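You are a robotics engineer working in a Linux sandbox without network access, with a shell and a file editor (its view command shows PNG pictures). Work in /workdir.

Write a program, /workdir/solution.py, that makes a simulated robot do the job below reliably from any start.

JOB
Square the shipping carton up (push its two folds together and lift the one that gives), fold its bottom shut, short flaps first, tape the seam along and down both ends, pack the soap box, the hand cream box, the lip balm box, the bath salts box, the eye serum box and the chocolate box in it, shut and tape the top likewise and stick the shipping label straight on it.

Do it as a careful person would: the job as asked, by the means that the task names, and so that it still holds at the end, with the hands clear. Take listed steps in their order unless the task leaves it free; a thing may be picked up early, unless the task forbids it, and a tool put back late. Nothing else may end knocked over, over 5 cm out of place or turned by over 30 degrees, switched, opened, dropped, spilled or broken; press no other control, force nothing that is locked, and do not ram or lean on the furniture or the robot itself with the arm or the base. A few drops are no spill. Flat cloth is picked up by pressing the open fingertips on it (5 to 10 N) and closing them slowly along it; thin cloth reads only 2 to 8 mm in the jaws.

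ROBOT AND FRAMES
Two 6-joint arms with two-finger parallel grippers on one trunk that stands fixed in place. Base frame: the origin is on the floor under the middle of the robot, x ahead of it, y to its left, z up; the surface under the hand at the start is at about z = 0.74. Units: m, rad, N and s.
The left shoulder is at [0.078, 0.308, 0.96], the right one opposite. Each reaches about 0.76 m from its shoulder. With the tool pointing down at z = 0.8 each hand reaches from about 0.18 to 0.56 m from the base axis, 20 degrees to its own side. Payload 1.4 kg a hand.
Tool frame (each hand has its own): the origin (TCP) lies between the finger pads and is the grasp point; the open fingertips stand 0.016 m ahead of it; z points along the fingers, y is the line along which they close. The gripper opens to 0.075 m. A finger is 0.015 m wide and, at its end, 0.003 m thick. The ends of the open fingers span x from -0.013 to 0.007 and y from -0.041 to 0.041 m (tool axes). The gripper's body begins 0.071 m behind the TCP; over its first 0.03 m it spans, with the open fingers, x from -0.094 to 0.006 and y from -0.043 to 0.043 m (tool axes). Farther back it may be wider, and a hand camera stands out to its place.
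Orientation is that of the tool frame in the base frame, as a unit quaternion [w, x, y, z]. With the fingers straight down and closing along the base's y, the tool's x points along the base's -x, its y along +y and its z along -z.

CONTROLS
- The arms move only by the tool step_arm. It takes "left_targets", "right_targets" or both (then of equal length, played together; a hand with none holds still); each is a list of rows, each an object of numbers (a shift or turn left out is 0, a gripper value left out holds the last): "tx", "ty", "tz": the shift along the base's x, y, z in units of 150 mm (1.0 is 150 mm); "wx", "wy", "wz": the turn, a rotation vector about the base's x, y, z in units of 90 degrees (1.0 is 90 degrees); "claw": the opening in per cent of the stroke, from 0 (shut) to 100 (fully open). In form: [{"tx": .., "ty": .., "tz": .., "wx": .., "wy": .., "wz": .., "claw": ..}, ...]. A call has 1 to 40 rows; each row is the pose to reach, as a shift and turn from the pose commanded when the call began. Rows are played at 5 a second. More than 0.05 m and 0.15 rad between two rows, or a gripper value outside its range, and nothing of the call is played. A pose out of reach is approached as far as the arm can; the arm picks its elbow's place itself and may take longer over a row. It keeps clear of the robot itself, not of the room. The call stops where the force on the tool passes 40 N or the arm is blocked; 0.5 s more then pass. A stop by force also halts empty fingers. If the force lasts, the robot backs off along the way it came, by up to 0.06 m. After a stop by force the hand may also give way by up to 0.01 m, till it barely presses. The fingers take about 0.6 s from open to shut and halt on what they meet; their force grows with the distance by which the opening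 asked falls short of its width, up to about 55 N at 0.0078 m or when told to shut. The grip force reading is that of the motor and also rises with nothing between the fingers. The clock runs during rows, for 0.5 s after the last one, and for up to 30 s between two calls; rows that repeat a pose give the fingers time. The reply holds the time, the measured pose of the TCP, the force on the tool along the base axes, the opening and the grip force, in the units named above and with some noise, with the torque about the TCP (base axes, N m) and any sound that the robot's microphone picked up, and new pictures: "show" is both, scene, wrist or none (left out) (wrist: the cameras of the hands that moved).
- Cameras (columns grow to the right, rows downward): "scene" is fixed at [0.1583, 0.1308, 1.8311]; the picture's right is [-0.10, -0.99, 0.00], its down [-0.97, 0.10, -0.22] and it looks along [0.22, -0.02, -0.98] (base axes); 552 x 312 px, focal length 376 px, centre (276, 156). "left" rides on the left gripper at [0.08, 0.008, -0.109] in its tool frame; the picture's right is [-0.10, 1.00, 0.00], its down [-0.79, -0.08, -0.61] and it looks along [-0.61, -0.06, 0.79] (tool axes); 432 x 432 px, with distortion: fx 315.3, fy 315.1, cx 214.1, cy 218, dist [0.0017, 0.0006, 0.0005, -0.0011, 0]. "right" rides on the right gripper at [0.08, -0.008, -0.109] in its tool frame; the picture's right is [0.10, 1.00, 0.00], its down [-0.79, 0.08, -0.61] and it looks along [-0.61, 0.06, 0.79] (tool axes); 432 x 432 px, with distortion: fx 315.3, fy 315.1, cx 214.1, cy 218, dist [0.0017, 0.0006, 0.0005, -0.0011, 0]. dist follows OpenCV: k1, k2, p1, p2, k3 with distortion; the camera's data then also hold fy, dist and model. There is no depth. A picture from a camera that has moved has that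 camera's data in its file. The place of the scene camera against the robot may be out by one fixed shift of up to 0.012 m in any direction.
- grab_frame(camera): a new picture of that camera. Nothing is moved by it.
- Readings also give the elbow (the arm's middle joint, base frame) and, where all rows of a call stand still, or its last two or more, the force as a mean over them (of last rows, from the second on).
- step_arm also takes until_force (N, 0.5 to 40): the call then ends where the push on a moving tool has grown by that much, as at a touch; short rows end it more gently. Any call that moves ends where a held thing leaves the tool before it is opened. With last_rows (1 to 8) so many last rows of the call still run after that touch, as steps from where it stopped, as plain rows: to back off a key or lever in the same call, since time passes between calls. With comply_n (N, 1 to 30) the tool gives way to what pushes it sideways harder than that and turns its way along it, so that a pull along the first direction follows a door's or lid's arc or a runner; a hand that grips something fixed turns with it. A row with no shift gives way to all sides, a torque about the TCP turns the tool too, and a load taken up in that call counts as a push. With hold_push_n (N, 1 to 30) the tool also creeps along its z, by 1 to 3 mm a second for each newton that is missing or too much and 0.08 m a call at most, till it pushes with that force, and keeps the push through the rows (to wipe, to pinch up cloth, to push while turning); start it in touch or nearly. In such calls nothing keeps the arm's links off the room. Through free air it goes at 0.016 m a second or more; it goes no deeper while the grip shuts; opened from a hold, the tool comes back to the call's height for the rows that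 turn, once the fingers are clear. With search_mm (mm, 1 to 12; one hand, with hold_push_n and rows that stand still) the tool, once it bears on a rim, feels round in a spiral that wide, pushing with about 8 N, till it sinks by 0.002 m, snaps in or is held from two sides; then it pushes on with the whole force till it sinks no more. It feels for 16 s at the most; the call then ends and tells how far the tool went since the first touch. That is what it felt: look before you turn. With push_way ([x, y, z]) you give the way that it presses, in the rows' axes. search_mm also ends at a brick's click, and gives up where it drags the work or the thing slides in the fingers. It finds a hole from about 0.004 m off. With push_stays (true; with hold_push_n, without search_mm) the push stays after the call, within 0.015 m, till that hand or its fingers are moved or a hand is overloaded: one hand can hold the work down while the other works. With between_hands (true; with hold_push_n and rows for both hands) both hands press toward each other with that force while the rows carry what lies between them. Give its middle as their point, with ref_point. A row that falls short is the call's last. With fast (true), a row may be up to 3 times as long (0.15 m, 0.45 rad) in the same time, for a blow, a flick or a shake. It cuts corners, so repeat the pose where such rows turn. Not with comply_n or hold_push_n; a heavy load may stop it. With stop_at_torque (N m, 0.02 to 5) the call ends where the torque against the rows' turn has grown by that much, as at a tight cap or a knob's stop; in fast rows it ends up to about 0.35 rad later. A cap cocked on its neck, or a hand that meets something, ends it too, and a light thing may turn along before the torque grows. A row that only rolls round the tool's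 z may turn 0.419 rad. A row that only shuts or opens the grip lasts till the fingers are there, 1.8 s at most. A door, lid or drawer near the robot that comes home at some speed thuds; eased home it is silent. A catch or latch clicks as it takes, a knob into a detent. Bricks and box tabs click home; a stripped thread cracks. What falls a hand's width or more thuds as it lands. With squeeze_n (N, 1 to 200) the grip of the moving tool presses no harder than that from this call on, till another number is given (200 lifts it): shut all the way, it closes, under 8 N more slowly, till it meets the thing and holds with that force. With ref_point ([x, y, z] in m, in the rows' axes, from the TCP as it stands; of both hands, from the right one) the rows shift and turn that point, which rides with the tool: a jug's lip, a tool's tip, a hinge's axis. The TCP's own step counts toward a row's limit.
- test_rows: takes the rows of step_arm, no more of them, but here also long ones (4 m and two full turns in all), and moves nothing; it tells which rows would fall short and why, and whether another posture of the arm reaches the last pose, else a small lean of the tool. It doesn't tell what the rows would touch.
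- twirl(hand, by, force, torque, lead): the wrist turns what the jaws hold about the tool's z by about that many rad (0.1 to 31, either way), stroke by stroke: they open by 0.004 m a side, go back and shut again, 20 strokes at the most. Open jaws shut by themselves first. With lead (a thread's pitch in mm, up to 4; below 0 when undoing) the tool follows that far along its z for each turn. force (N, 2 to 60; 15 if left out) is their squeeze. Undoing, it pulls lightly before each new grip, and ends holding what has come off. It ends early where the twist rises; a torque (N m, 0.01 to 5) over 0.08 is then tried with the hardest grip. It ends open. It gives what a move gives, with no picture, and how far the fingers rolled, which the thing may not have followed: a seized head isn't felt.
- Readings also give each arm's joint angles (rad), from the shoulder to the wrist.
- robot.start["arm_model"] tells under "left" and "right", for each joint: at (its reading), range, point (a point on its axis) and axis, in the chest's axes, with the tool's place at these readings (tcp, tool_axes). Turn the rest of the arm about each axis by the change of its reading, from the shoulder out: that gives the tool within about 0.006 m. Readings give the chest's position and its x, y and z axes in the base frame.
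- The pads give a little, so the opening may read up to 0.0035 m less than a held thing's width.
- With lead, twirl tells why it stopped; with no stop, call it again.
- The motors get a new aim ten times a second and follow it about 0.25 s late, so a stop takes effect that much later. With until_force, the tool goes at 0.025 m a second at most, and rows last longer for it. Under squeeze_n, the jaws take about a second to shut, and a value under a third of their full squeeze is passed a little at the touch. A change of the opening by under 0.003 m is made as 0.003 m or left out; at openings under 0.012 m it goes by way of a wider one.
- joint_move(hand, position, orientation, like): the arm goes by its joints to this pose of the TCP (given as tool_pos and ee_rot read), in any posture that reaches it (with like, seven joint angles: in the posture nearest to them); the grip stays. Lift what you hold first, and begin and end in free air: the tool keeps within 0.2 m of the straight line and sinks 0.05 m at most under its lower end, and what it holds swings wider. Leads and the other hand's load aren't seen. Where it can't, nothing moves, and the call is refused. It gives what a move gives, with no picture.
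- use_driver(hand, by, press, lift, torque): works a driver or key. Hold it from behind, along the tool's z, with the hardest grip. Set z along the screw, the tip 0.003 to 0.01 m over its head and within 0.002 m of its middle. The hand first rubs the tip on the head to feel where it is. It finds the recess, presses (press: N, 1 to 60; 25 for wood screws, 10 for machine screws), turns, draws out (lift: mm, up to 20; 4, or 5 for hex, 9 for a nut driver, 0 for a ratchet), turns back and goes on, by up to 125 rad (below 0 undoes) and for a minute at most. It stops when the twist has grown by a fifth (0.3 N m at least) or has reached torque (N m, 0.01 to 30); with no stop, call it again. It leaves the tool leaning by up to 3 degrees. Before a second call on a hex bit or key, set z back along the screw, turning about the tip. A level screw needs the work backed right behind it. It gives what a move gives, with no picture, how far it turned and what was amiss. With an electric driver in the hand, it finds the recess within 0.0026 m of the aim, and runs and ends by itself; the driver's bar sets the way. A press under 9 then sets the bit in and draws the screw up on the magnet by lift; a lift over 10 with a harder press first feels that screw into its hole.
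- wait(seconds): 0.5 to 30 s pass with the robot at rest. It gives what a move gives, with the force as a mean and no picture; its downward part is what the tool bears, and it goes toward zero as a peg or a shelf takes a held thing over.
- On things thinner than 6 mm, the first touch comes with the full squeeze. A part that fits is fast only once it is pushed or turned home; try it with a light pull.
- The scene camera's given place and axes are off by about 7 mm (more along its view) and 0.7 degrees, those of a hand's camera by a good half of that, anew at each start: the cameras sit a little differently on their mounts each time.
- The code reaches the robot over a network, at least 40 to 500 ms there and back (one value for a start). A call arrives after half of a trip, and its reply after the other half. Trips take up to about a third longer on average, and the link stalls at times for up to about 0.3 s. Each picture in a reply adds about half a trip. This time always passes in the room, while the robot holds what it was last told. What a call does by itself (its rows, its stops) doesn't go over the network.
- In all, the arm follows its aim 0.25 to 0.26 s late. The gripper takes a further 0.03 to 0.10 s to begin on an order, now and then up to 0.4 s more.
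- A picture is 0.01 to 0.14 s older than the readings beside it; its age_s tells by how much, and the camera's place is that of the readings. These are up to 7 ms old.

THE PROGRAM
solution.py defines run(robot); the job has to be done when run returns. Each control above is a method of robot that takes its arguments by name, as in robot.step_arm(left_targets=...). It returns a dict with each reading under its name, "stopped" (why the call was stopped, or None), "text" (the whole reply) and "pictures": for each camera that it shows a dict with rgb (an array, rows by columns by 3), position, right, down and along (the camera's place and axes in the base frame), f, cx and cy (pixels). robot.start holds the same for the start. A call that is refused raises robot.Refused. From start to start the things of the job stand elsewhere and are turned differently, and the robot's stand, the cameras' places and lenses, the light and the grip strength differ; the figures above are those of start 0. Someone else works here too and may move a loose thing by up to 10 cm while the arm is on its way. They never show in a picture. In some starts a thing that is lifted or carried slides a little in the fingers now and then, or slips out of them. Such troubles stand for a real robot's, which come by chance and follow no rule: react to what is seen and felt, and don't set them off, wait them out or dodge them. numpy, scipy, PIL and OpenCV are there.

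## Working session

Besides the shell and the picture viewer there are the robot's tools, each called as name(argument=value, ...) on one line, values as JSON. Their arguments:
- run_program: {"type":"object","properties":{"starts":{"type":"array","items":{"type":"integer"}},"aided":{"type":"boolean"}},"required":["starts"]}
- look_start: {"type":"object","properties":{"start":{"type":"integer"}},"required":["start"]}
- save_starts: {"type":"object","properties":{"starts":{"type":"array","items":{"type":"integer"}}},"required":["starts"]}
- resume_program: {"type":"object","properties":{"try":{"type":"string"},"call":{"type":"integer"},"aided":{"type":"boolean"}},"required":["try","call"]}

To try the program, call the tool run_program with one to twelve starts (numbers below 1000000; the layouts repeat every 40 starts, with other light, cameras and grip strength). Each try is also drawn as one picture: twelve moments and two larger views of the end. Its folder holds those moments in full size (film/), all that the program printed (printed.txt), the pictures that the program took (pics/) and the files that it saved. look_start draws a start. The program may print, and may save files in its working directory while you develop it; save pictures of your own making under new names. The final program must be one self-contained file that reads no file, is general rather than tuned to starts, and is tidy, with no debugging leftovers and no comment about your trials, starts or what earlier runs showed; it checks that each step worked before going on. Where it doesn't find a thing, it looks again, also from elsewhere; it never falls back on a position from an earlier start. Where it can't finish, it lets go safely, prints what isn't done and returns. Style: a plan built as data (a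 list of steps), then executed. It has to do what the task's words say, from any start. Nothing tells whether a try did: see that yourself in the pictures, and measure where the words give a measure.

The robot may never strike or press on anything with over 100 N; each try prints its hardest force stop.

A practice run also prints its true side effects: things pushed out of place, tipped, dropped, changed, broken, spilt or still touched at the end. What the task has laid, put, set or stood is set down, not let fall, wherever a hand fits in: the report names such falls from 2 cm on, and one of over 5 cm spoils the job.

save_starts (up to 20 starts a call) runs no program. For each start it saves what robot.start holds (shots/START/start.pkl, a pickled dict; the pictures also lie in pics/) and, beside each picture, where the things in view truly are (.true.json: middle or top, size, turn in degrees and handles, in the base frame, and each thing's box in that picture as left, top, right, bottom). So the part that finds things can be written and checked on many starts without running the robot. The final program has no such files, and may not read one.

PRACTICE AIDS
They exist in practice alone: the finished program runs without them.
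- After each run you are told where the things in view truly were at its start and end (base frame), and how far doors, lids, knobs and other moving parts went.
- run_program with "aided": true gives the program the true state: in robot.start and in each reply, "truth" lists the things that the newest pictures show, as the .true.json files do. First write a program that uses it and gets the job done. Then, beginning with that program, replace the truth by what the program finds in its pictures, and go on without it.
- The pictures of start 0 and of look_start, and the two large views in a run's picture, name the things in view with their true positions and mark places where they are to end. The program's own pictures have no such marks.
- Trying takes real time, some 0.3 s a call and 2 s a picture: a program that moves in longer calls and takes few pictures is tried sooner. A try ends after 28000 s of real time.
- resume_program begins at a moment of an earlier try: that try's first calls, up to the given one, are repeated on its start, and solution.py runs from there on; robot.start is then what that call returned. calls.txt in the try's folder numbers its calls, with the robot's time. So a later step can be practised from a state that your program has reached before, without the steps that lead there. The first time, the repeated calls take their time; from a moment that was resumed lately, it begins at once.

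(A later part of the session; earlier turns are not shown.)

run_program(starts=[40,42,47,61,70,75], aided=true)

```text
start 40: the program ran to its end; ended at 898 s after 324 calls; force stops 0; side effects: none; picture: runs/093_start40/film.png
truly, at the start (base frame, m): shipping carton middle [0.364, 0.171, 0.742], turned -75.0 degrees; soap box middle [0.318, 0.364, 0.754], turned -83.0 degrees; shipping carton inside top [0.323, 0.16, 0.818], turned -75.0 degrees; hand cream box middle [0.362, 0.515, 0.755], turned -100.0 degrees; lip balm box middle [0.439, 0.337, 0.752], turned -111.0 degrees; bath salts box middle [0.448, 0.441, 0.756], turned -94.0 degrees; eye serum box middle [0.565, 0.31, 0.756], turned -120.0 degrees; chocolate box middle [0.598, 0.461, 0.751], turned -128.0 degrees; shipping label middle [0.449, -0.374, 0.815], turned -84.0 degrees; shipping carton back bottom flap middle [0.318, 0.004, 0.751], turned to 0.0 degrees (shut 90.0, open 0.0); shipping carton back wall middle [0.401, 0.026, 0.751], turned to 178.0 degrees (shut 90.0, open 0.0); shipping carton front bottom flap middle [0.28, 0.149, 0.742], turned to 0.0 degrees (shut 90.0, open 0.0); shipping carton left bottom flap middle [0.275, 0.184, 0.748], turned to 0.0 degrees (shut 90.0, open 0.0); shipping carton back top flap middle [0.485, 0.048, 0.751], turned to 0.0 degrees (shut 90.0, open 0.0); shipping carton left wall middle [0.355, 0.205, 0.748], turned to 2.0 degrees (shut 90.0, open 0.0); blue tape gun middle [0.428, -0.223, 0.769], turned -1.0 degrees
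truly, at the end (base frame, m): shipping carton middle [0.332, 0.073, 0.79], turned 101.0 degrees; soap box middle [0.431, 0.14, 0.761], turned -171.0 degrees; hand cream box middle [0.456, 0.048, 0.762], turned -168.0 degrees; lip balm box middle [0.455, 0.102, 0.789], turned -166.0 degrees; bath salts box middle [0.395, 0.042, 0.763], turned -169.0 degrees; chocolate box middle [0.395, 0.091, 0.79], turned -79.0 degrees; shipping label middle [0.45, -0.374, 0.815], turned -84.0 degrees; shipping carton front top flap middle [0.332, 0.073, 0.876], turned to 0.9 degrees (shut 90.0, open 0.0); shipping carton right top flap middle [0.393, 0.161, 0.847], turned to 70.1 degrees (shut 90.0, open 0.0); shipping carton left top flap middle [0.421, 0.014, 0.84], turned to 81.8 degrees (shut 90.0, open 0.0); shipping carton right wall middle [0.387, 0.196, 0.79], turned to 90.5 degrees (shut 90.0, open 0.0); shipping carton back top flap middle [0.484, 0.1, 0.876], turned to -1.5 degrees (shut 90.0, open 0.0); shipping carton left wall middle [0.428, -0.024, 0.79], turned to 90.5 degrees (shut 90.0, open 0.0); shipping carton right bottom flap middle [0.394, 0.159, 0.745], turned to 89.7 degrees (shut 90.0, open 0.0); shipping carton left bottom flap middle [0.421, 0.014, 0.745], turned to 89.7 degrees (shut 90.0, open 0.0); shipping carton back wall middle [0.483, 0.1, 0.79], turned to 89.5 degrees (shut 90.0, open 0.0)
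truly, parts that move: shipping carton back bottom flap turns from 90 (shut) to 0 (open) degrees: 0 at the start, -19 to 90.3 on the way, 90 at the end; shipping carton back wall turns from 90 (shut) to 0 (open) degrees: 178 at the start, 45 to 178 on the way, 89.5 at the end; shipping carton front bottom flap turns from 90 (shut) to 0 (open) degrees: 0 at the start, 0 to 90.3 on the way, 90.1 at the end; shipping carton left bottom flap turns from 90 (shut) to 0 (open) degrees: 0 at the start, 0 to 139.4 on the way, 89.7 at the end; shipping carton back top flap turns from 90 (shut) to 0 (open) degrees: 0 at the start, -1.5 to 0.8 on the way, -1.5 at the end; shipping carton left wall turns from 90 (shut) to 0 (open) degrees: 2 at the start, 2 to 135 on the way, 90.5 at the end; shipping carton left top flap turns from 90 (shut) to 0 (open) degrees: 0 at the start, -108 to 135.3 on the way, 81.8 at the end; shipping carton front top flap turns from 90 (shut) to 0 (open) degrees: 0 at the start, 0 to 1.1 on the way, 0.9 at the end
fold the short top flaps: a short flap did not go far enough down
fold the short top flaps: a short flap did not go far enough down
fold the short top flaps: a short flap did not go far enough down
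FAILED 22 fold the short top flaps

start 42: the program ran to its end; ended at 335 s after 152 calls; force stops 0; side effects: none; picture: runs/093_start42/film.png
truly, at the start (base frame, m): shipping carton middle [0.391, 0.053, 0.742], turned -116.0 degrees; soap box middle [0.265, 0.262, 0.754], turned -66.0 degrees; shipping carton inside top [0.353, 0.072, 0.818], turned -116.0 degrees; hand cream box middle [0.277, 0.342, 0.755], turned -94.0 degrees; lip balm box middle [0.39, 0.243, 0.752], turned -76.0 degrees; bath salts box middle [0.397, 0.382, 0.756], turned -80.0 degrees; eye serum box middle [0.554, 0.254, 0.756], turned -100.0 degrees; chocolate box middle [0.511, 0.329, 0.751], turned -78.0 degrees; shipping label middle [0.423, -0.462, 0.815], turned -96.0 degrees; shipping carton back bottom flap middle [0.248, -0.044, 0.751], turned to 0.0 degrees (shut 90.0, open 0.0); shipping carton back wall middle [0.326, -0.082, 0.751], turned to 178.0 degrees (shut 90.0, open 0.0); shipping carton front bottom flap middle [0.313, 0.091, 0.742], turned to 0.0 degrees (shut 90.0, open 0.0); shipping carton left bottom flap middle [0.332, 0.121, 0.748], turned to 0.0 degrees (shut 90.0, open 0.0); shipping carton left wall middle [0.406, 0.085, 0.748], turned to 2.0 degrees (shut 90.0, open 0.0); shipping carton back top flap middle [0.403, -0.119, 0.751], turned to 0.0 degrees (shut 90.0, open 0.0); shipping carton front top flap middle [0.468, 0.016, 0.742], turned to 0.0 degrees (shut 90.0, open 0.0)
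truly, at the end (base frame, m): shipping carton middle [0.206, -0.055, 0.864], turned -66.0 degrees; soap box middle [0.265, 0.262, 0.754], turned -66.0 degrees; shipping carton inside top [0.276, -0.024, 0.906], turned -66.0 degrees; hand cream box middle [0.277, 0.342, 0.755], turned -94.0 degrees; bath salts box middle [0.397, 0.382, 0.756], turned -80.0 degrees; eye serum box middle [0.554, 0.254, 0.756], turned -100.0 degrees; chocolate box middle [0.511, 0.329, 0.751], turned -78.0 degrees; shipping label middle [0.424, -0.462, 0.815], turned -96.0 degrees; shipping carton right wall middle [0.32, -0.124, 0.864], turned to 91.9 degrees (shut 90.0, open 0.0); shipping carton right bottom flap middle [0.303, -0.09, 0.909], turned to 88.6 degrees (shut 90.0, open 0.0); blue tape gun middle [0.492, -0.298, 0.787], turned -49.0 degrees; shipping carton left wall middle [0.23, 0.081, 0.864], turned to 91.9 degrees (shut 90.0, open 0.0); shipping carton left bottom flap middle [0.247, 0.046, 0.91], turned to 87.0 degrees (shut 90.0, open 0.0); shipping carton back bottom flap middle [0.334, 0.007, 0.949], turned to 16.9 degrees (shut 90.0, open 0.0); shipping carton front bottom flap middle [0.233, -0.043, 0.936], turned to 52.2 degrees (shut 90.0, open 0.0); shipping carton right top flap middle [0.32, -0.124, 0.782], turned to 0.0 degrees (shut 90.0, open 0.0)
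truly, parts that move: shipping carton back bottom flap turns from 90 (shut) to 0 (open) degrees: 0 at the start, -21.3 to 36.2 on the way, 16.9 at the end; shipping carton back wall turns from 90 (shut) to 0 (open) degrees: 178 at the start, 45 to 178 on the way, 88.1 at the end; shipping carton front bottom flap turns from 90 (shut) to 0 (open) degrees: 0 at the start, -0.4 to 90.3 on the way, 52.2 at the end; shipping carton left bottom flap turns from 90 (shut) to 0 (open) degrees: 0 at the start, 0 to 140.2 on the way, 87 at the end; shipping carton left wall turns from 90 (shut) to 0 (open) degrees: 2 at the start, 2 to 135 on the way, 91.9 at the end; shipping carton back top flap turns from 90 (shut) to 0 (open) degrees: 0 at the start, -0.1 to 3.5 on the way, -0.1 at the end; shipping carton front top flap turns from 90 (shut) to 0 (open) degrees: 0 at the start, 0 to 2.6 on the way, 1.4 at the end; shipping carton right bottom flap turns from 90 (shut) to 0 (open) degrees: -0 at the start, -0 to 138.4 on the way, 88.6 at the end
stand it bottom up: the move was stopped: out of reach
stand it bottom up: the move was stopped: out of reach
fold the long bottom flaps: a long flap did not go down
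take the tape gun: the tape gun is not to be seen
take the tape gun: the tape gun is not to be seen
take the tape gun: the tape gun is not to be seen
FAILED 8 take the tape gun

start 47: the program ran to its end; ended at 346 s after 147 calls; force stops 0; side effects: order box back bottom is still touched; order box front bottom is still touched; picture: runs/093_start47/film.png
truly, at the start (base frame, m): shipping carton middle [0.484, 0.081, 0.742], turned -80.0 degrees; soap box middle [0.385, 0.253, 0.754], turned -90.0 degrees; shipping carton inside top [0.443, 0.074, 0.818], turned -80.0 degrees; hand cream box middle [0.395, 0.385, 0.755], turned -96.0 degrees; lip balm box middle [0.488, 0.293, 0.752], turned -110.0 degrees; bath salts box middle [0.499, 0.403, 0.756], turned -93.0 degrees; eye serum box middle [0.619, 0.263, 0.756], turned -83.0 degrees; chocolate box middle [0.65, 0.357, 0.751], turned -64.0 degrees; shipping label middle [0.529, -0.461, 0.815], turned -95.0 degrees; shipping carton left bottom flap middle [0.397, 0.102, 0.748], turned to 0.0 degrees (shut 90.0, open 0.0); shipping carton back bottom flap middle [0.424, -0.081, 0.751], turned to 0.0 degrees (shut 90.0, open 0.0); shipping carton front bottom flap middle [0.399, 0.066, 0.742], turned to 0.0 degrees (shut 90.0, open 0.0); shipping carton right bottom flap middle [0.434, -0.115, 0.744], turned to -0.0 degrees (shut 90.0, open 0.0); shipping carton left wall middle [0.478, 0.116, 0.748], turned to 2.0 degrees (shut 90.0, open 0.0); shipping carton back wall middle [0.51, -0.067, 0.751], turned to 178.0 degrees (shut 90.0, open 0.0); shipping carton left top flap middle [0.56, 0.129, 0.748], turned to 0.0 degrees (shut 90.0, open 0.0)
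truly, at the end (base frame, m): shipping carton middle [0.329, 0.038, 0.864], turned -66.0 degrees; shipping carton inside top [0.399, 0.07, 0.906], turned -66.0 degrees; hand cream box middle [0.395, 0.385, 0.755], turned -96.0 degrees; bath salts box middle [0.499, 0.403, 0.756], turned -93.0 degrees; eye serum box middle [0.401, 0.467, 0.756], turned -90.0 degrees; chocolate box middle [0.65, 0.357, 0.751], turned -64.0 degrees; shipping label middle [0.529, -0.461, 0.815], turned -95.0 degrees; shipping carton left bottom flap middle [0.368, 0.137, 0.908], turned to 90.0 degrees (shut 90.0, open 0.0); shipping carton back bottom flap middle [0.434, 0.086, 0.912], turned to 90.3 degrees (shut 90.0, open 0.0); shipping carton front bottom flap middle [0.364, 0.054, 0.912], turned to 90.3 degrees (shut 90.0, open 0.0); shipping carton left wall middle [0.353, 0.172, 0.864], turned to 89.8 degrees (shut 90.0, open 0.0); shipping carton right bottom flap middle [0.43, 0.003, 0.908], turned to 90.0 degrees (shut 90.0, open 0.0); shipping carton right wall middle [0.445, -0.032, 0.864], turned to 89.8 degrees (shut 90.0, open 0.0); shipping carton left top flap middle [0.353, 0.172, 0.781], turned to 0.0 degrees (shut 90.0, open 0.0); shipping carton back top flap middle [0.469, 0.101, 0.778], turned to 0.7 degrees (shut 90.0, open 0.0); shipping carton front top flap middle [0.329, 0.039, 0.778], turned to 0.7 degrees (shut 90.0, open 0.0)
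truly, parts that move: shipping carton left bottom flap turns from 90 (shut) to 0 (open) degrees: 0 at the start, 0 to 139.7 on the way, 90 at the end; shipping carton back bottom flap turns from 90 (shut) to 0 (open) degrees: 0 at the start, -19 to 90.3 on the way, 90.3 at the end; shipping carton front bottom flap turns from 90 (shut) to 0 (open) degrees: 0 at the start, 0 to 90.3 on the way, 90.3 at the end; shipping carton right bottom flap turns from 90 (shut) to 0 (open) degrees: -0 at the start, -0 to 138.2 on the way, 90 at the end; shipping carton left wall turns from 90 (shut) to 0 (open) degrees: 2 at the start, 2 to 135 on the way, 89.8 at the end; shipping carton back wall turns from 90 (shut) to 0 (open) degrees: 178 at the start, 45 to 178 on the way, 90.2 at the end; shipping carton left top flap turns from 90 (shut) to 0 (open) degrees: 0 at the start, 0 to 0 on the way, 0 at the end; shipping carton front top flap turns from 90 (shut) to 0 (open) degrees: 0 at the start, 0 to 1.2 on the way, 0.7 at the end
tape the bottom from one end: the move was stopped: stopped in row 6 (right hand): the held thing left the tool; the commanded pose is now the measured one
tape the bottom from one end: no tape came off the roll
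tape the bottom from one end: no tape came off the roll
FAILED 10 tape the bottom from one end

start 61: the program ran to its end; ended at 524 s after 199 calls; force stops 0; side effects: order gun is still touched; picture: runs/093_start61/film.png
truly, at the start (base frame, m): shipping carton middle [0.485, 0.06, 0.742], turned -90.0 degrees; soap box middle [0.39, 0.26, 0.754], turned -86.0 degrees; shipping carton inside top [0.443, 0.06, 0.818], turned -90.0 degrees; hand cream box middle [0.39, 0.355, 0.755], turned -95.0 degrees; lip balm box middle [0.512, 0.26, 0.752], turned -93.0 degrees; bath salts box middle [0.512, 0.355, 0.756], turned -84.0 degrees; eye serum box middle [0.634, 0.26, 0.756], turned -88.0 degrees; chocolate box middle [0.634, 0.355, 0.751], turned -94.0 degrees; shipping label middle [0.47, -0.46, 0.815], turned -90.0 degrees; shipping carton back bottom flap middle [0.399, -0.09, 0.751], turned to 0.0 degrees (shut 90.0, open 0.0); shipping carton front bottom flap middle [0.399, 0.06, 0.742], turned to 0.0 degrees (shut 90.0, open 0.0); shipping carton left bottom flap middle [0.403, 0.095, 0.748], turned to 0.0 degrees (shut 90.0, open 0.0); shipping carton back wall middle [0.485, -0.09, 0.751], turned to 178.0 degrees (shut 90.0, open 0.0); shipping carton left wall middle [0.485, 0.095, 0.748], turned to 2.0 degrees (shut 90.0, open 0.0); shipping carton back top flap middle [0.571, -0.09, 0.751], turned to 0.0 degrees (shut 90.0, open 0.0); shipping carton front top flap middle [0.571, 0.06, 0.742], turned to 0.0 degrees (shut 90.0, open 0.0)
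truly, at the end (base frame, m): shipping carton middle [0.574, -0.229, 0.86], turned 114.0 degrees; soap box middle [0.405, 0.447, 0.754], turned -89.0 degrees; shipping carton inside top [0.505, -0.26, 0.904], turned 114.0 degrees; lip balm box middle [0.512, 0.26, 0.752], turned -93.0 degrees; bath salts box middle [0.512, 0.355, 0.756], turned -84.0 degrees; eye serum box middle [0.634, 0.26, 0.756], turned -88.0 degrees; chocolate box middle [0.634, 0.355, 0.751], turned -94.0 degrees; shipping label middle [0.47, -0.46, 0.815], turned -90.0 degrees; blue tape gun middle [0.507, -0.208, 0.998], turned 90.0 degrees; shipping carton back bottom flap middle [0.47, -0.276, 0.912], turned to 90.0 degrees (shut 90.0, open 0.0); shipping carton front bottom flap middle [0.54, -0.244, 0.909], turned to 90.3 degrees (shut 90.0, open 0.0); shipping carton right bottom flap middle [0.475, -0.193, 0.906], turned to 90.0 degrees (shut 90.0, open 0.0); shipping carton left bottom flap middle [0.535, -0.328, 0.906], turned to 90.0 degrees (shut 90.0, open 0.0); shipping carton back wall middle [0.434, -0.293, 0.865], turned to 90.0 degrees (shut 90.0, open 0.0); shipping carton right wall middle [0.458, -0.159, 0.862], turned to 90.0 degrees (shut 90.0, open 0.0); shipping carton left wall middle [0.55, -0.363, 0.862], turned to 90.0 degrees (shut 90.0, open 0.0)
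truly, parts that move: shipping carton back bottom flap turns from 90 (shut) to 0 (open) degrees: 0 at the start, -20 to 90.3 on the way, 90 at the end; shipping carton front bottom flap turns from 90 (shut) to 0 (open) degrees: 0 at the start, 0 to 90.4 on the way, 90.3 at the end; shipping carton left bottom flap turns from 90 (shut) to 0 (open) degrees: 0 at the start, -0.1 to 139.3 on the way, 90 at the end; shipping carton back wall turns from 90 (shut) to 0 (open) degrees: 178 at the start, 45 to 178 on the way, 90 at the end; shipping carton left wall turns from 90 (shut) to 0 (open) degrees: 2 at the start, 2 to 135 on the way, 90 at the end; shipping carton back top flap turns from 90 (shut) to 0 (open) degrees: 0 at the start, 0 to 0.9 on the way, 0.1 at the end; shipping carton front top flap turns from 90 (shut) to 0 (open) degrees: 0 at the start, 0 to 0.9 on the way, 0.3 at the end; shipping carton right bottom flap turns from 90 (shut) to 0 (open) degrees: -0 at the start, -0 to 138.7 on the way, 90 at the end
clear the spot to work at: the soap box is not between the fingers
clear the spot to work at: the move was stopped: stopped in row 3 (left hand): the held thing left the tool; the commanded pose is now the measured one
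tape the bottom from the other end: no tape was laid along the seam
tape the bottom from the other end: no tape came off the roll
tape the bottom from the other end: no tape came off the roll
FAILED 12 tape the bottom from the other end

start 70: the program ran to its end; ended at 344 s after 128 calls; force stops 0; side effects: order gun is still touched; picture: runs/093_start70/film.png
truly, at the start (base frame, m): shipping carton middle [0.485, 0.16, 0.742], turned -90.0 degrees; soap box middle [0.39, 0.36, 0.754], turned -86.0 degrees; shipping carton inside top [0.443, 0.16, 0.818], turned -90.0 degrees; hand cream box middle [0.39, 0.455, 0.755], turned -95.0 degrees; lip balm box middle [0.512, 0.36, 0.752], turned -93.0 degrees; bath salts box middle [0.512, 0.455, 0.756], turned -84.0 degrees; eye serum box middle [0.634, 0.36, 0.756], turned -88.0 degrees; chocolate box middle [0.634, 0.455, 0.751], turned -94.0 degrees; shipping label middle [0.47, -0.36, 0.815], turned -90.0 degrees; shipping carton back bottom flap middle [0.399, 0.01, 0.751], turned to 0.0 degrees (shut 90.0, open 0.0); shipping carton left bottom flap middle [0.402, 0.195, 0.748], turned to 0.0 degrees (shut 90.0, open 0.0); shipping carton front bottom flap middle [0.399, 0.16, 0.742], turned to 0.0 degrees (shut 90.0, open 0.0); shipping carton back wall middle [0.485, 0.01, 0.751], turned to 178.0 degrees (shut 90.0, open 0.0); shipping carton left wall middle [0.485, 0.195, 0.748], turned to 2.0 degrees (shut 90.0, open 0.0); shipping carton left top flap middle [0.567, 0.195, 0.748], turned to 0.0 degrees (shut 90.0, open 0.0); shipping carton back top flap middle [0.571, 0.01, 0.751], turned to 0.0 degrees (shut 90.0, open 0.0)
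truly, at the end (base frame, m): shipping carton middle [0.286, -0.195, 0.864], turned -69.0 degrees; soap box middle [0.39, 0.36, 0.754], turned -86.0 degrees; hand cream box middle [0.39, 0.455, 0.755], turned -95.0 degrees; lip balm box middle [0.512, 0.36, 0.752], turned -93.0 degrees; bath salts box middle [0.512, 0.455, 0.756], turned -84.0 degrees; eye serum box middle [0.634, 0.36, 0.756], turned -88.0 degrees; chocolate box middle [0.634, 0.455, 0.751], turned -94.0 degrees; shipping label middle [0.47, -0.36, 0.815], turned -90.0 degrees; blue tape gun middle [0.505, -0.16, 0.919], turned 102.0 degrees; shipping carton back bottom flap middle [0.402, -0.151, 0.936], turned to 50.7 degrees (shut 90.0, open 0.0); shipping carton back wall middle [0.43, -0.141, 0.864], turned to 90.1 degrees (shut 90.0, open 0.0); shipping carton right bottom flap middle [0.384, -0.237, 0.91], turned to 87.0 degrees (shut 90.0, open 0.0); shipping carton right wall middle [0.398, -0.273, 0.864], turned to 89.9 degrees (shut 90.0, open 0.0); shipping carton front bottom flap middle [0.311, -0.186, 0.94], turned to 43.8 degrees (shut 90.0, open 0.0); shipping carton left bottom flap middle [0.332, -0.099, 0.91], turned to 87.0 degrees (shut 90.0, open 0.0); shipping carton back top flap middle [0.429, -0.141, 0.778], turned to 0.6 degrees (shut 90.0, open 0.0)
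truly, parts that move: shipping carton back bottom flap turns from 90 (shut) to 0 (open) degrees: 0 at the start, -18.2 to 90.3 on the way, 50.7 at the end; shipping carton left bottom flap turns from 90 (shut) to 0 (open) degrees: 0 at the start, 0 to 137.2 on the way, 87 at the end; shipping carton front bottom flap turns from 90 (shut) to 0 (open) degrees: 0 at the start, -1.5 to 90.3 on the way, 43.8 at the end; shipping carton back wall turns from 90 (shut) to 0 (open) degrees: 178 at the start, 45 to 178 on the way, 90.1 at the end; shipping carton left wall turns from 90 (shut) to 0 (open) degrees: 2 at the start, 2 to 135 on the way, 89.9 at the end; shipping carton left top flap turns from 90 (shut) to 0 (open) degrees: 0 at the start, 0 to 1.5 on the way, 1.3 at the end; shipping carton back top flap turns from 90 (shut) to 0 (open) degrees: 0 at the start, -3.1 to 8.8 on the way, 0.6 at the end; shipping carton right bottom flap turns from 90 (shut) to 0 (open) degrees: -0 at the start, -0 to 139 on the way, 87 at the end
tape the bottom from one end: no tape was laid along the seam
tape the bottom from one end: no tape came off the roll
tape the bottom from one end: no tape came off the roll
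FAILED 10 tape the bottom from one end

start 75: the program ran to its end; ended at 110 s after 66 calls; force stops 0; side effects: none; picture: runs/093_start75/film.png
truly, at the start (base frame, m): shipping carton middle [0.457, 0.176, 0.742], turned -116.0 degrees; soap box middle [0.215, 0.311, 0.754], turned -70.0 degrees; shipping carton inside top [0.419, 0.195, 0.818], turned -116.0 degrees; hand cream box middle [0.242, 0.402, 0.755], turned -85.0 degrees; lip balm box middle [0.37, 0.368, 0.752], turned -76.0 degrees; bath salts box middle [0.356, 0.48, 0.756], turned -89.0 degrees; eye serum box middle [0.49, 0.38, 0.756], turned -86.0 degrees; chocolate box middle [0.539, 0.461, 0.751], turned -112.0 degrees; shipping label middle [0.348, -0.36, 0.815], turned -101.0 degrees; shipping carton back bottom flap middle [0.313, 0.081, 0.751], turned to 0.0 degrees (shut 90.0, open 0.0); shipping carton right bottom flap middle [0.3, 0.047, 0.744], turned to -0.0 degrees (shut 90.0, open 0.0); shipping carton back wall middle [0.39, 0.042, 0.751], turned to 178.0 degrees (shut 90.0, open 0.0); shipping carton right wall middle [0.374, 0.01, 0.744], turned to 2.0 degrees (shut 90.0, open 0.0); shipping carton back top flap middle [0.467, 0.004, 0.751], turned to 0.0 degrees (shut 90.0, open 0.0); shipping carton front bottom flap middle [0.379, 0.215, 0.742], turned to 0.0 degrees (shut 90.0, open 0.0); blue tape gun middle [0.339, -0.182, 0.769], turned 5.0 degrees
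truly, at the end (base frame, m): soap box middle [0.215, 0.311, 0.754], turned -70.0 degrees; shipping carton inside top [0.419, 0.195, 0.818], turned -116.0 degrees; hand cream box middle [0.242, 0.402, 0.755], turned -85.0 degrees; lip balm box middle [0.37, 0.368, 0.752], turned -76.0 degrees; bath salts box middle [0.356, 0.48, 0.756], turned -89.0 degrees; eye serum box middle [0.49, 0.38, 0.756], turned -86.0 degrees; chocolate box middle [0.539, 0.461, 0.751], turned -112.0 degrees; shipping label middle [0.348, -0.36, 0.815], turned -101.0 degrees; blue tape gun middle [0.339, -0.182, 0.769], turned 5.0 degrees; label feeder middle [0.374, -0.365, 0.777], turned -101.0 degrees; shipping carton left bottom flap middle [0.398, 0.244, 0.748], turned to 0.0 degrees (shut 90.0, open 0.0); shipping carton front bottom flap middle [0.379, 0.215, 0.742], turned to 0.0 degrees (shut 90.0, open 0.0); shipping carton right wall middle [0.374, 0.01, 0.744], turned to 2.0 degrees (shut 90.0, open 0.0); shipping carton right top flap middle [0.448, -0.026, 0.744], turned to -0.0 degrees (shut 90.0, open 0.0); shipping carton right bottom flap middle [0.3, 0.047, 0.744], turned to -0.0 degrees (shut 90.0, open 0.0); shipping carton back wall middle [0.39, 0.042, 0.751], turned to 178.0 degrees (shut 90.0, open 0.0)
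truly, parts that move: shipping carton back bottom flap turns from 90 (shut) to 0 (open) degrees: 0 at the start, 0 to 0 on the way, 0 at the end; shipping carton right bottom flap turns from 90 (shut) to 0 (open) degrees: -0 at the start, -0 to -0 on the way, -0 at the end; shipping carton back wall turns from 90 (shut) to 0 (open) degrees: 178 at the start, 178 to 178 on the way, 178 at the end; shipping carton right wall turns from 90 (shut) to 0 (open) degrees: 2 at the start, 2 to 2 on the way, 2 at the end; shipping carton back top flap turns from 90 (shut) to 0 (open) degrees: 0 at the start, 0 to 0 on the way, 0 at the end; shipping carton front bottom flap turns from 90 (shut) to 0 (open) degrees: 0 at the start, 0 to 0 on the way, 0 at the end; shipping carton left bottom flap turns from 90 (shut) to 0 (open) degrees: 0 at the start, 0 to 0 on the way, 0 at the end; shipping carton left wall turns from 90 (shut) to 0 (open) degrees: 2 at the start, 2 to 2 on the way, 2 at the end
find the things: not all the things are to be seen
find the things: not all the things are to be seen
find the things: not all the things are to be seen
FAILED 1 find the things
```

```bash
cd /workdir; cat > dev/s.sh <<'E'
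#!/bin/bash
# s.sh RUN_START FROMSTEP [count]: compact trace from a step on
r=${1%_*}; st=${1#*_}; d=/workdir/runs/$(printf %03d $r)_start$st
sed 's/label\[[^]]*\] y[-0-9.]* t0//; s/feeder\[[^]]*\] y[-0-9.]* t0//; s/ in\[[^]]*\]//; s/ [BLR]w[89][0-9.]*//g; s/ op0//g; s/ op75//g; s/ r[01] / /g; s/  */ /g; s/\[ /[/g; s/ \]/]/g' $d/trace.txt | ( [ -z "$B" ] && sed 's/ [FLRB]b[-0-9.]*//g' || sed 's/ [FLRB]t[-0-9.]*//g' ) | ( [ -z "$X" ] && sed -E 's/ (soap|hand|lip|bath|eye|chocolate)\[[^]]*\] y[-0-9.]* t[0-9]*//g' || cat ) | ( [ -z "$F" ] && grep -v "^ fit" || cat ) | awk -v k="$2" '$1=="====" && $2==k {on=1} on' | cut -c1-${W:-190} | tail -n +${4:-1} | head -${3:-40}
E
chmod +x dev/s.sh; B=1 dev/s.sh 93_70 9 22; B=1 dev/s.sh 93_61 12 16;  B=1 dev/s.sh 93_47 8 22
```

```text
==== 9 set the carton right
[89] t=246 | l [0.337 0.267 0.958] e[0 0 2] F[0 -0 1] | r [0.494 -0.038 0.96] e[-1 -0 4] r7 F[-5 -5 -6] op22 GIVE7 
[90] t=252 | l [0.372 0.241 0.953] e[-1 0 -3] F[-1 -1 -2] | r [0.453 -0.047 0.954] e[2 3 -2] r6 F[-1 -2 -5] op22 GIVE6 
[91] t=257 | r [0.461 -0.155 0.953] e[1 1 3] F[2 0 -2] op22 
[92] t=264 | l [0.275 0.208 1.11] e[0 -0 -2] F[0 0 -1] 
[93] left t=264 C[0.332, 0.085, 0.864] y-78 t90 gun[0.465, -0.211, 1.092] y86.0 t91 Bb45.2 Fb42.4 Lb86.8 Rb86.5
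[94] t=266 | l [0.353 0.237 1.076] e[1 0 0] F[-1 0 -1] 
[95] left t=266 C[0.332, 0.085, 0.864] y-78 t90 gun[0.465, -0.211, 1.091] y86.0 t91 Bb45.2 Fb42.4 Lb86.8 Rb86.5
==== 10 tape the bottom from one end
[96] t=269 | l [0.391 0.181 0.99] e[1 1 1] F[1 -1 1] op48 | r [0.449 -0.068 0.918] e[2 0 4] F[-2 1 -4] op22 
[97] t=273 | l [0.391 0.156 0.91] e[-5 5 -7] r2 F[0 3 23] op46 | r [0.443 -0.045 0.857] e[2 -1 0] F[-2 -0 -3] op22 
[98] NOTE ['heard: rip']
[98] t=275 | r [0.434 -0.017 0.875] e[-0 -2 -4] F[1 -7 -5] op22 
[99] NOTE ['heard: rip']
[99] t=277 | r [0.431 -0.017 0.916] e[-4 2 1] F[-1 -2 -4] op22 
[100] t=282 | r [0.412 0.077 0.925] e[-6 17 -2] r3 F[-1 -2 1] op22 
[101] t=286 | l [0.342 0.382 0.973] e[0 -3 -1] F[-2 -2 -1] op48 
[102] NOTE ['heard: snap']
[102] t=290 | r [0.379 0.245 0.937] e[2 9 8] r2 F[2 6 -1] op22 
PRINT tape the bottom from one end: no tape was laid along the seam
[103] t=291 | l [0.341 0.419 1.018] e[1 -2 -3] r8 F[0 0 0] op48 GIVE9 | r [0.388 0.153 1.112] e[-4 7 -17] r2 F[1 2 -2] op22 
[104] t=294 | l [0.391 0.181 0.989] e[2 1 -0] F[2 0 0] op48 | r [0.452 -0.053 0.937] e[5 16 23] r4 F[2 3 -2] op22 
==== 12 tape the bottom from the other end
[167] t=450 | l [0.399 0.114 0.989] e[1 2 -1] F[1 -0 1] op48 | r [0.451 -0.138 0.915] e[1 0 0] F[0 0 -2] op22 
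[168] t=454 | l [0.392 0.093 0.909] e[-12 10 -8] r4 F[-3 2 23] op48 | r [0.445 -0.112 0.856] e[1 1 -1] F[0 -0 -2] op22 
[169] NOTE ['heard: rip']
[169] t=456 | r [0.436 -0.084 0.872] e[-2 -0 -6] F[3 -7 -6] op22 
[170] NOTE ['heard: rip']
[170] t=458 | r [0.434 -0.083 0.914] e[-5 5 -1] F[1 -1 -5] op22 
[171] NOTE ['heard: rip']
[171] t=463 | r [0.421 0.011 0.924] e[-2 19 -2] r3 F[-1 -3 2] op22 
[172] t=467 | l [0.354 0.318 0.973] e[-1 -0 -1] F[-3 -1 -2] op48 
[173] NOTE ['heard: snap']
[173] t=470 | r [0.386 0.169 0.926] e[-0 1 -2] F[1 2 -4] op22 
PRINT tape the bottom from the other end: no tape was laid along the seam
[174] t=472 | l [0.351 0.357 1.02] e[-1 -1 -1] F[-1 -1 -1] op48 | r [0.396 0.08 1.1] e[-4 4 -20] r4 F[-1 -1 -4] op22 
[175] t=475 | l [0.397 0.113 0.992] e[-0 1 3] F[2 0 -0] op48 | r [0.451 -0.138 0.916] e[2 -0 1] F[-0 1 -4] op22 
[176] t=479 | l [0.353 0.117 0.851] e[-51 34 -66] r17 F[1 0 0] op48 | r [0.488 -0.119 0.93] e[44 -6 74] r15 F[-3 -1 8] op22 
==== 8 take the tape gun
[110] t=273 | r [0.324 -0.295 0.965] e[0 1 -3] F[-0 1 0] op74 
[111] right t=273 C[0.343, 0.019, 0.864] y-66 t90 gun[0.391, -0.34, 0.769] y-87.0 t0 Fb52.1 Lb87.2 Rb87.1
[112] t=277 | r [0.369 -0.262 0.896] e[-1 -0 2] F[-0 0 0] op60 
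[113] t=279 | r [0.371 -0.282 0.767] e[1 3 1] F[1 -0 1] op60 
[114] t=280 | r [0.371 -0.285 0.766] e[1 3 1] F[1 0 1] op60 
[115] t=281 | r [0.37 -0.286 0.765] e[1 2 -0] F[0 -0 2] op22 
[116] t=283 | r [0.369 -0.286 0.805] e[-1 -2 -1] F[1 -0 -5] op22 
[117] t=285 | r [0.371 -0.285 1.022] e[1 -0 -4] r2 F[-3 -1 -6] op22 GIVE2 
[118] t=290 | r [0.462 -0.218 0.951] e[2 1 1] F[0 0 -5] op22 
==== 9 set the carton right
==== 10 tape the bottom from one end
[119] NOTE ['heard: thud', 'stopped in row 6 (right hand): the held thing left the tool; the commanded pose is now the measured one']
[119] t=291 | l [0.318 0.148 1.014] e[-62 24 25] r12 F[-2 0 -1] op48 | r [0.511 -0.13 0.959] e[25 -22 44] r14 F[-1 1 0] stopped in row 6 (right hand): the held thing left the tool; the comma
PRINT tape the bottom from one end: the move was stopped: stopped in row 6 (right hand): the held thing left the tool; the commanded pose is now the measured one
[120] t=293 | l [0.315 0.183 1.03] e[1 -2 2] F[1 -1 2] op48 | r [0.53 -0.268 1.131] e[-0 2 0] F[-2 1 -2] 
[121] t=294 | l [0.38 0.126 0.988] e[-1 2 -2] F[-1 2 -2] op48 | r [0.506 -0.109 0.947] e[21 0 33] r7 F[-2 -0 -1] 
[124] t=300 | l [0.387 0.1 0.909] e[-6 3 -7] r2 F[-1 2 22] op48 | r [0.489 -0.084 0.884] e[14 2 28] r5 F[-1 1 2] 
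[125] t=302 | r [0.413 -0.025 0.915] e[-49 33 36] r11 F[0 0 0] 
[126] t=304 | r [0.514 -0.06 0.891] e[14 4 34] r6 F[-0 1 2] 
[127] t=306 | r [0.438 -0.008 0.917] e[-54 37 39] r12 F[1 -0 -1] 
[128] t=307 | r [0.522 -0.056 0.891] e[14 4 34] r6 F[-0 1 1] 
```

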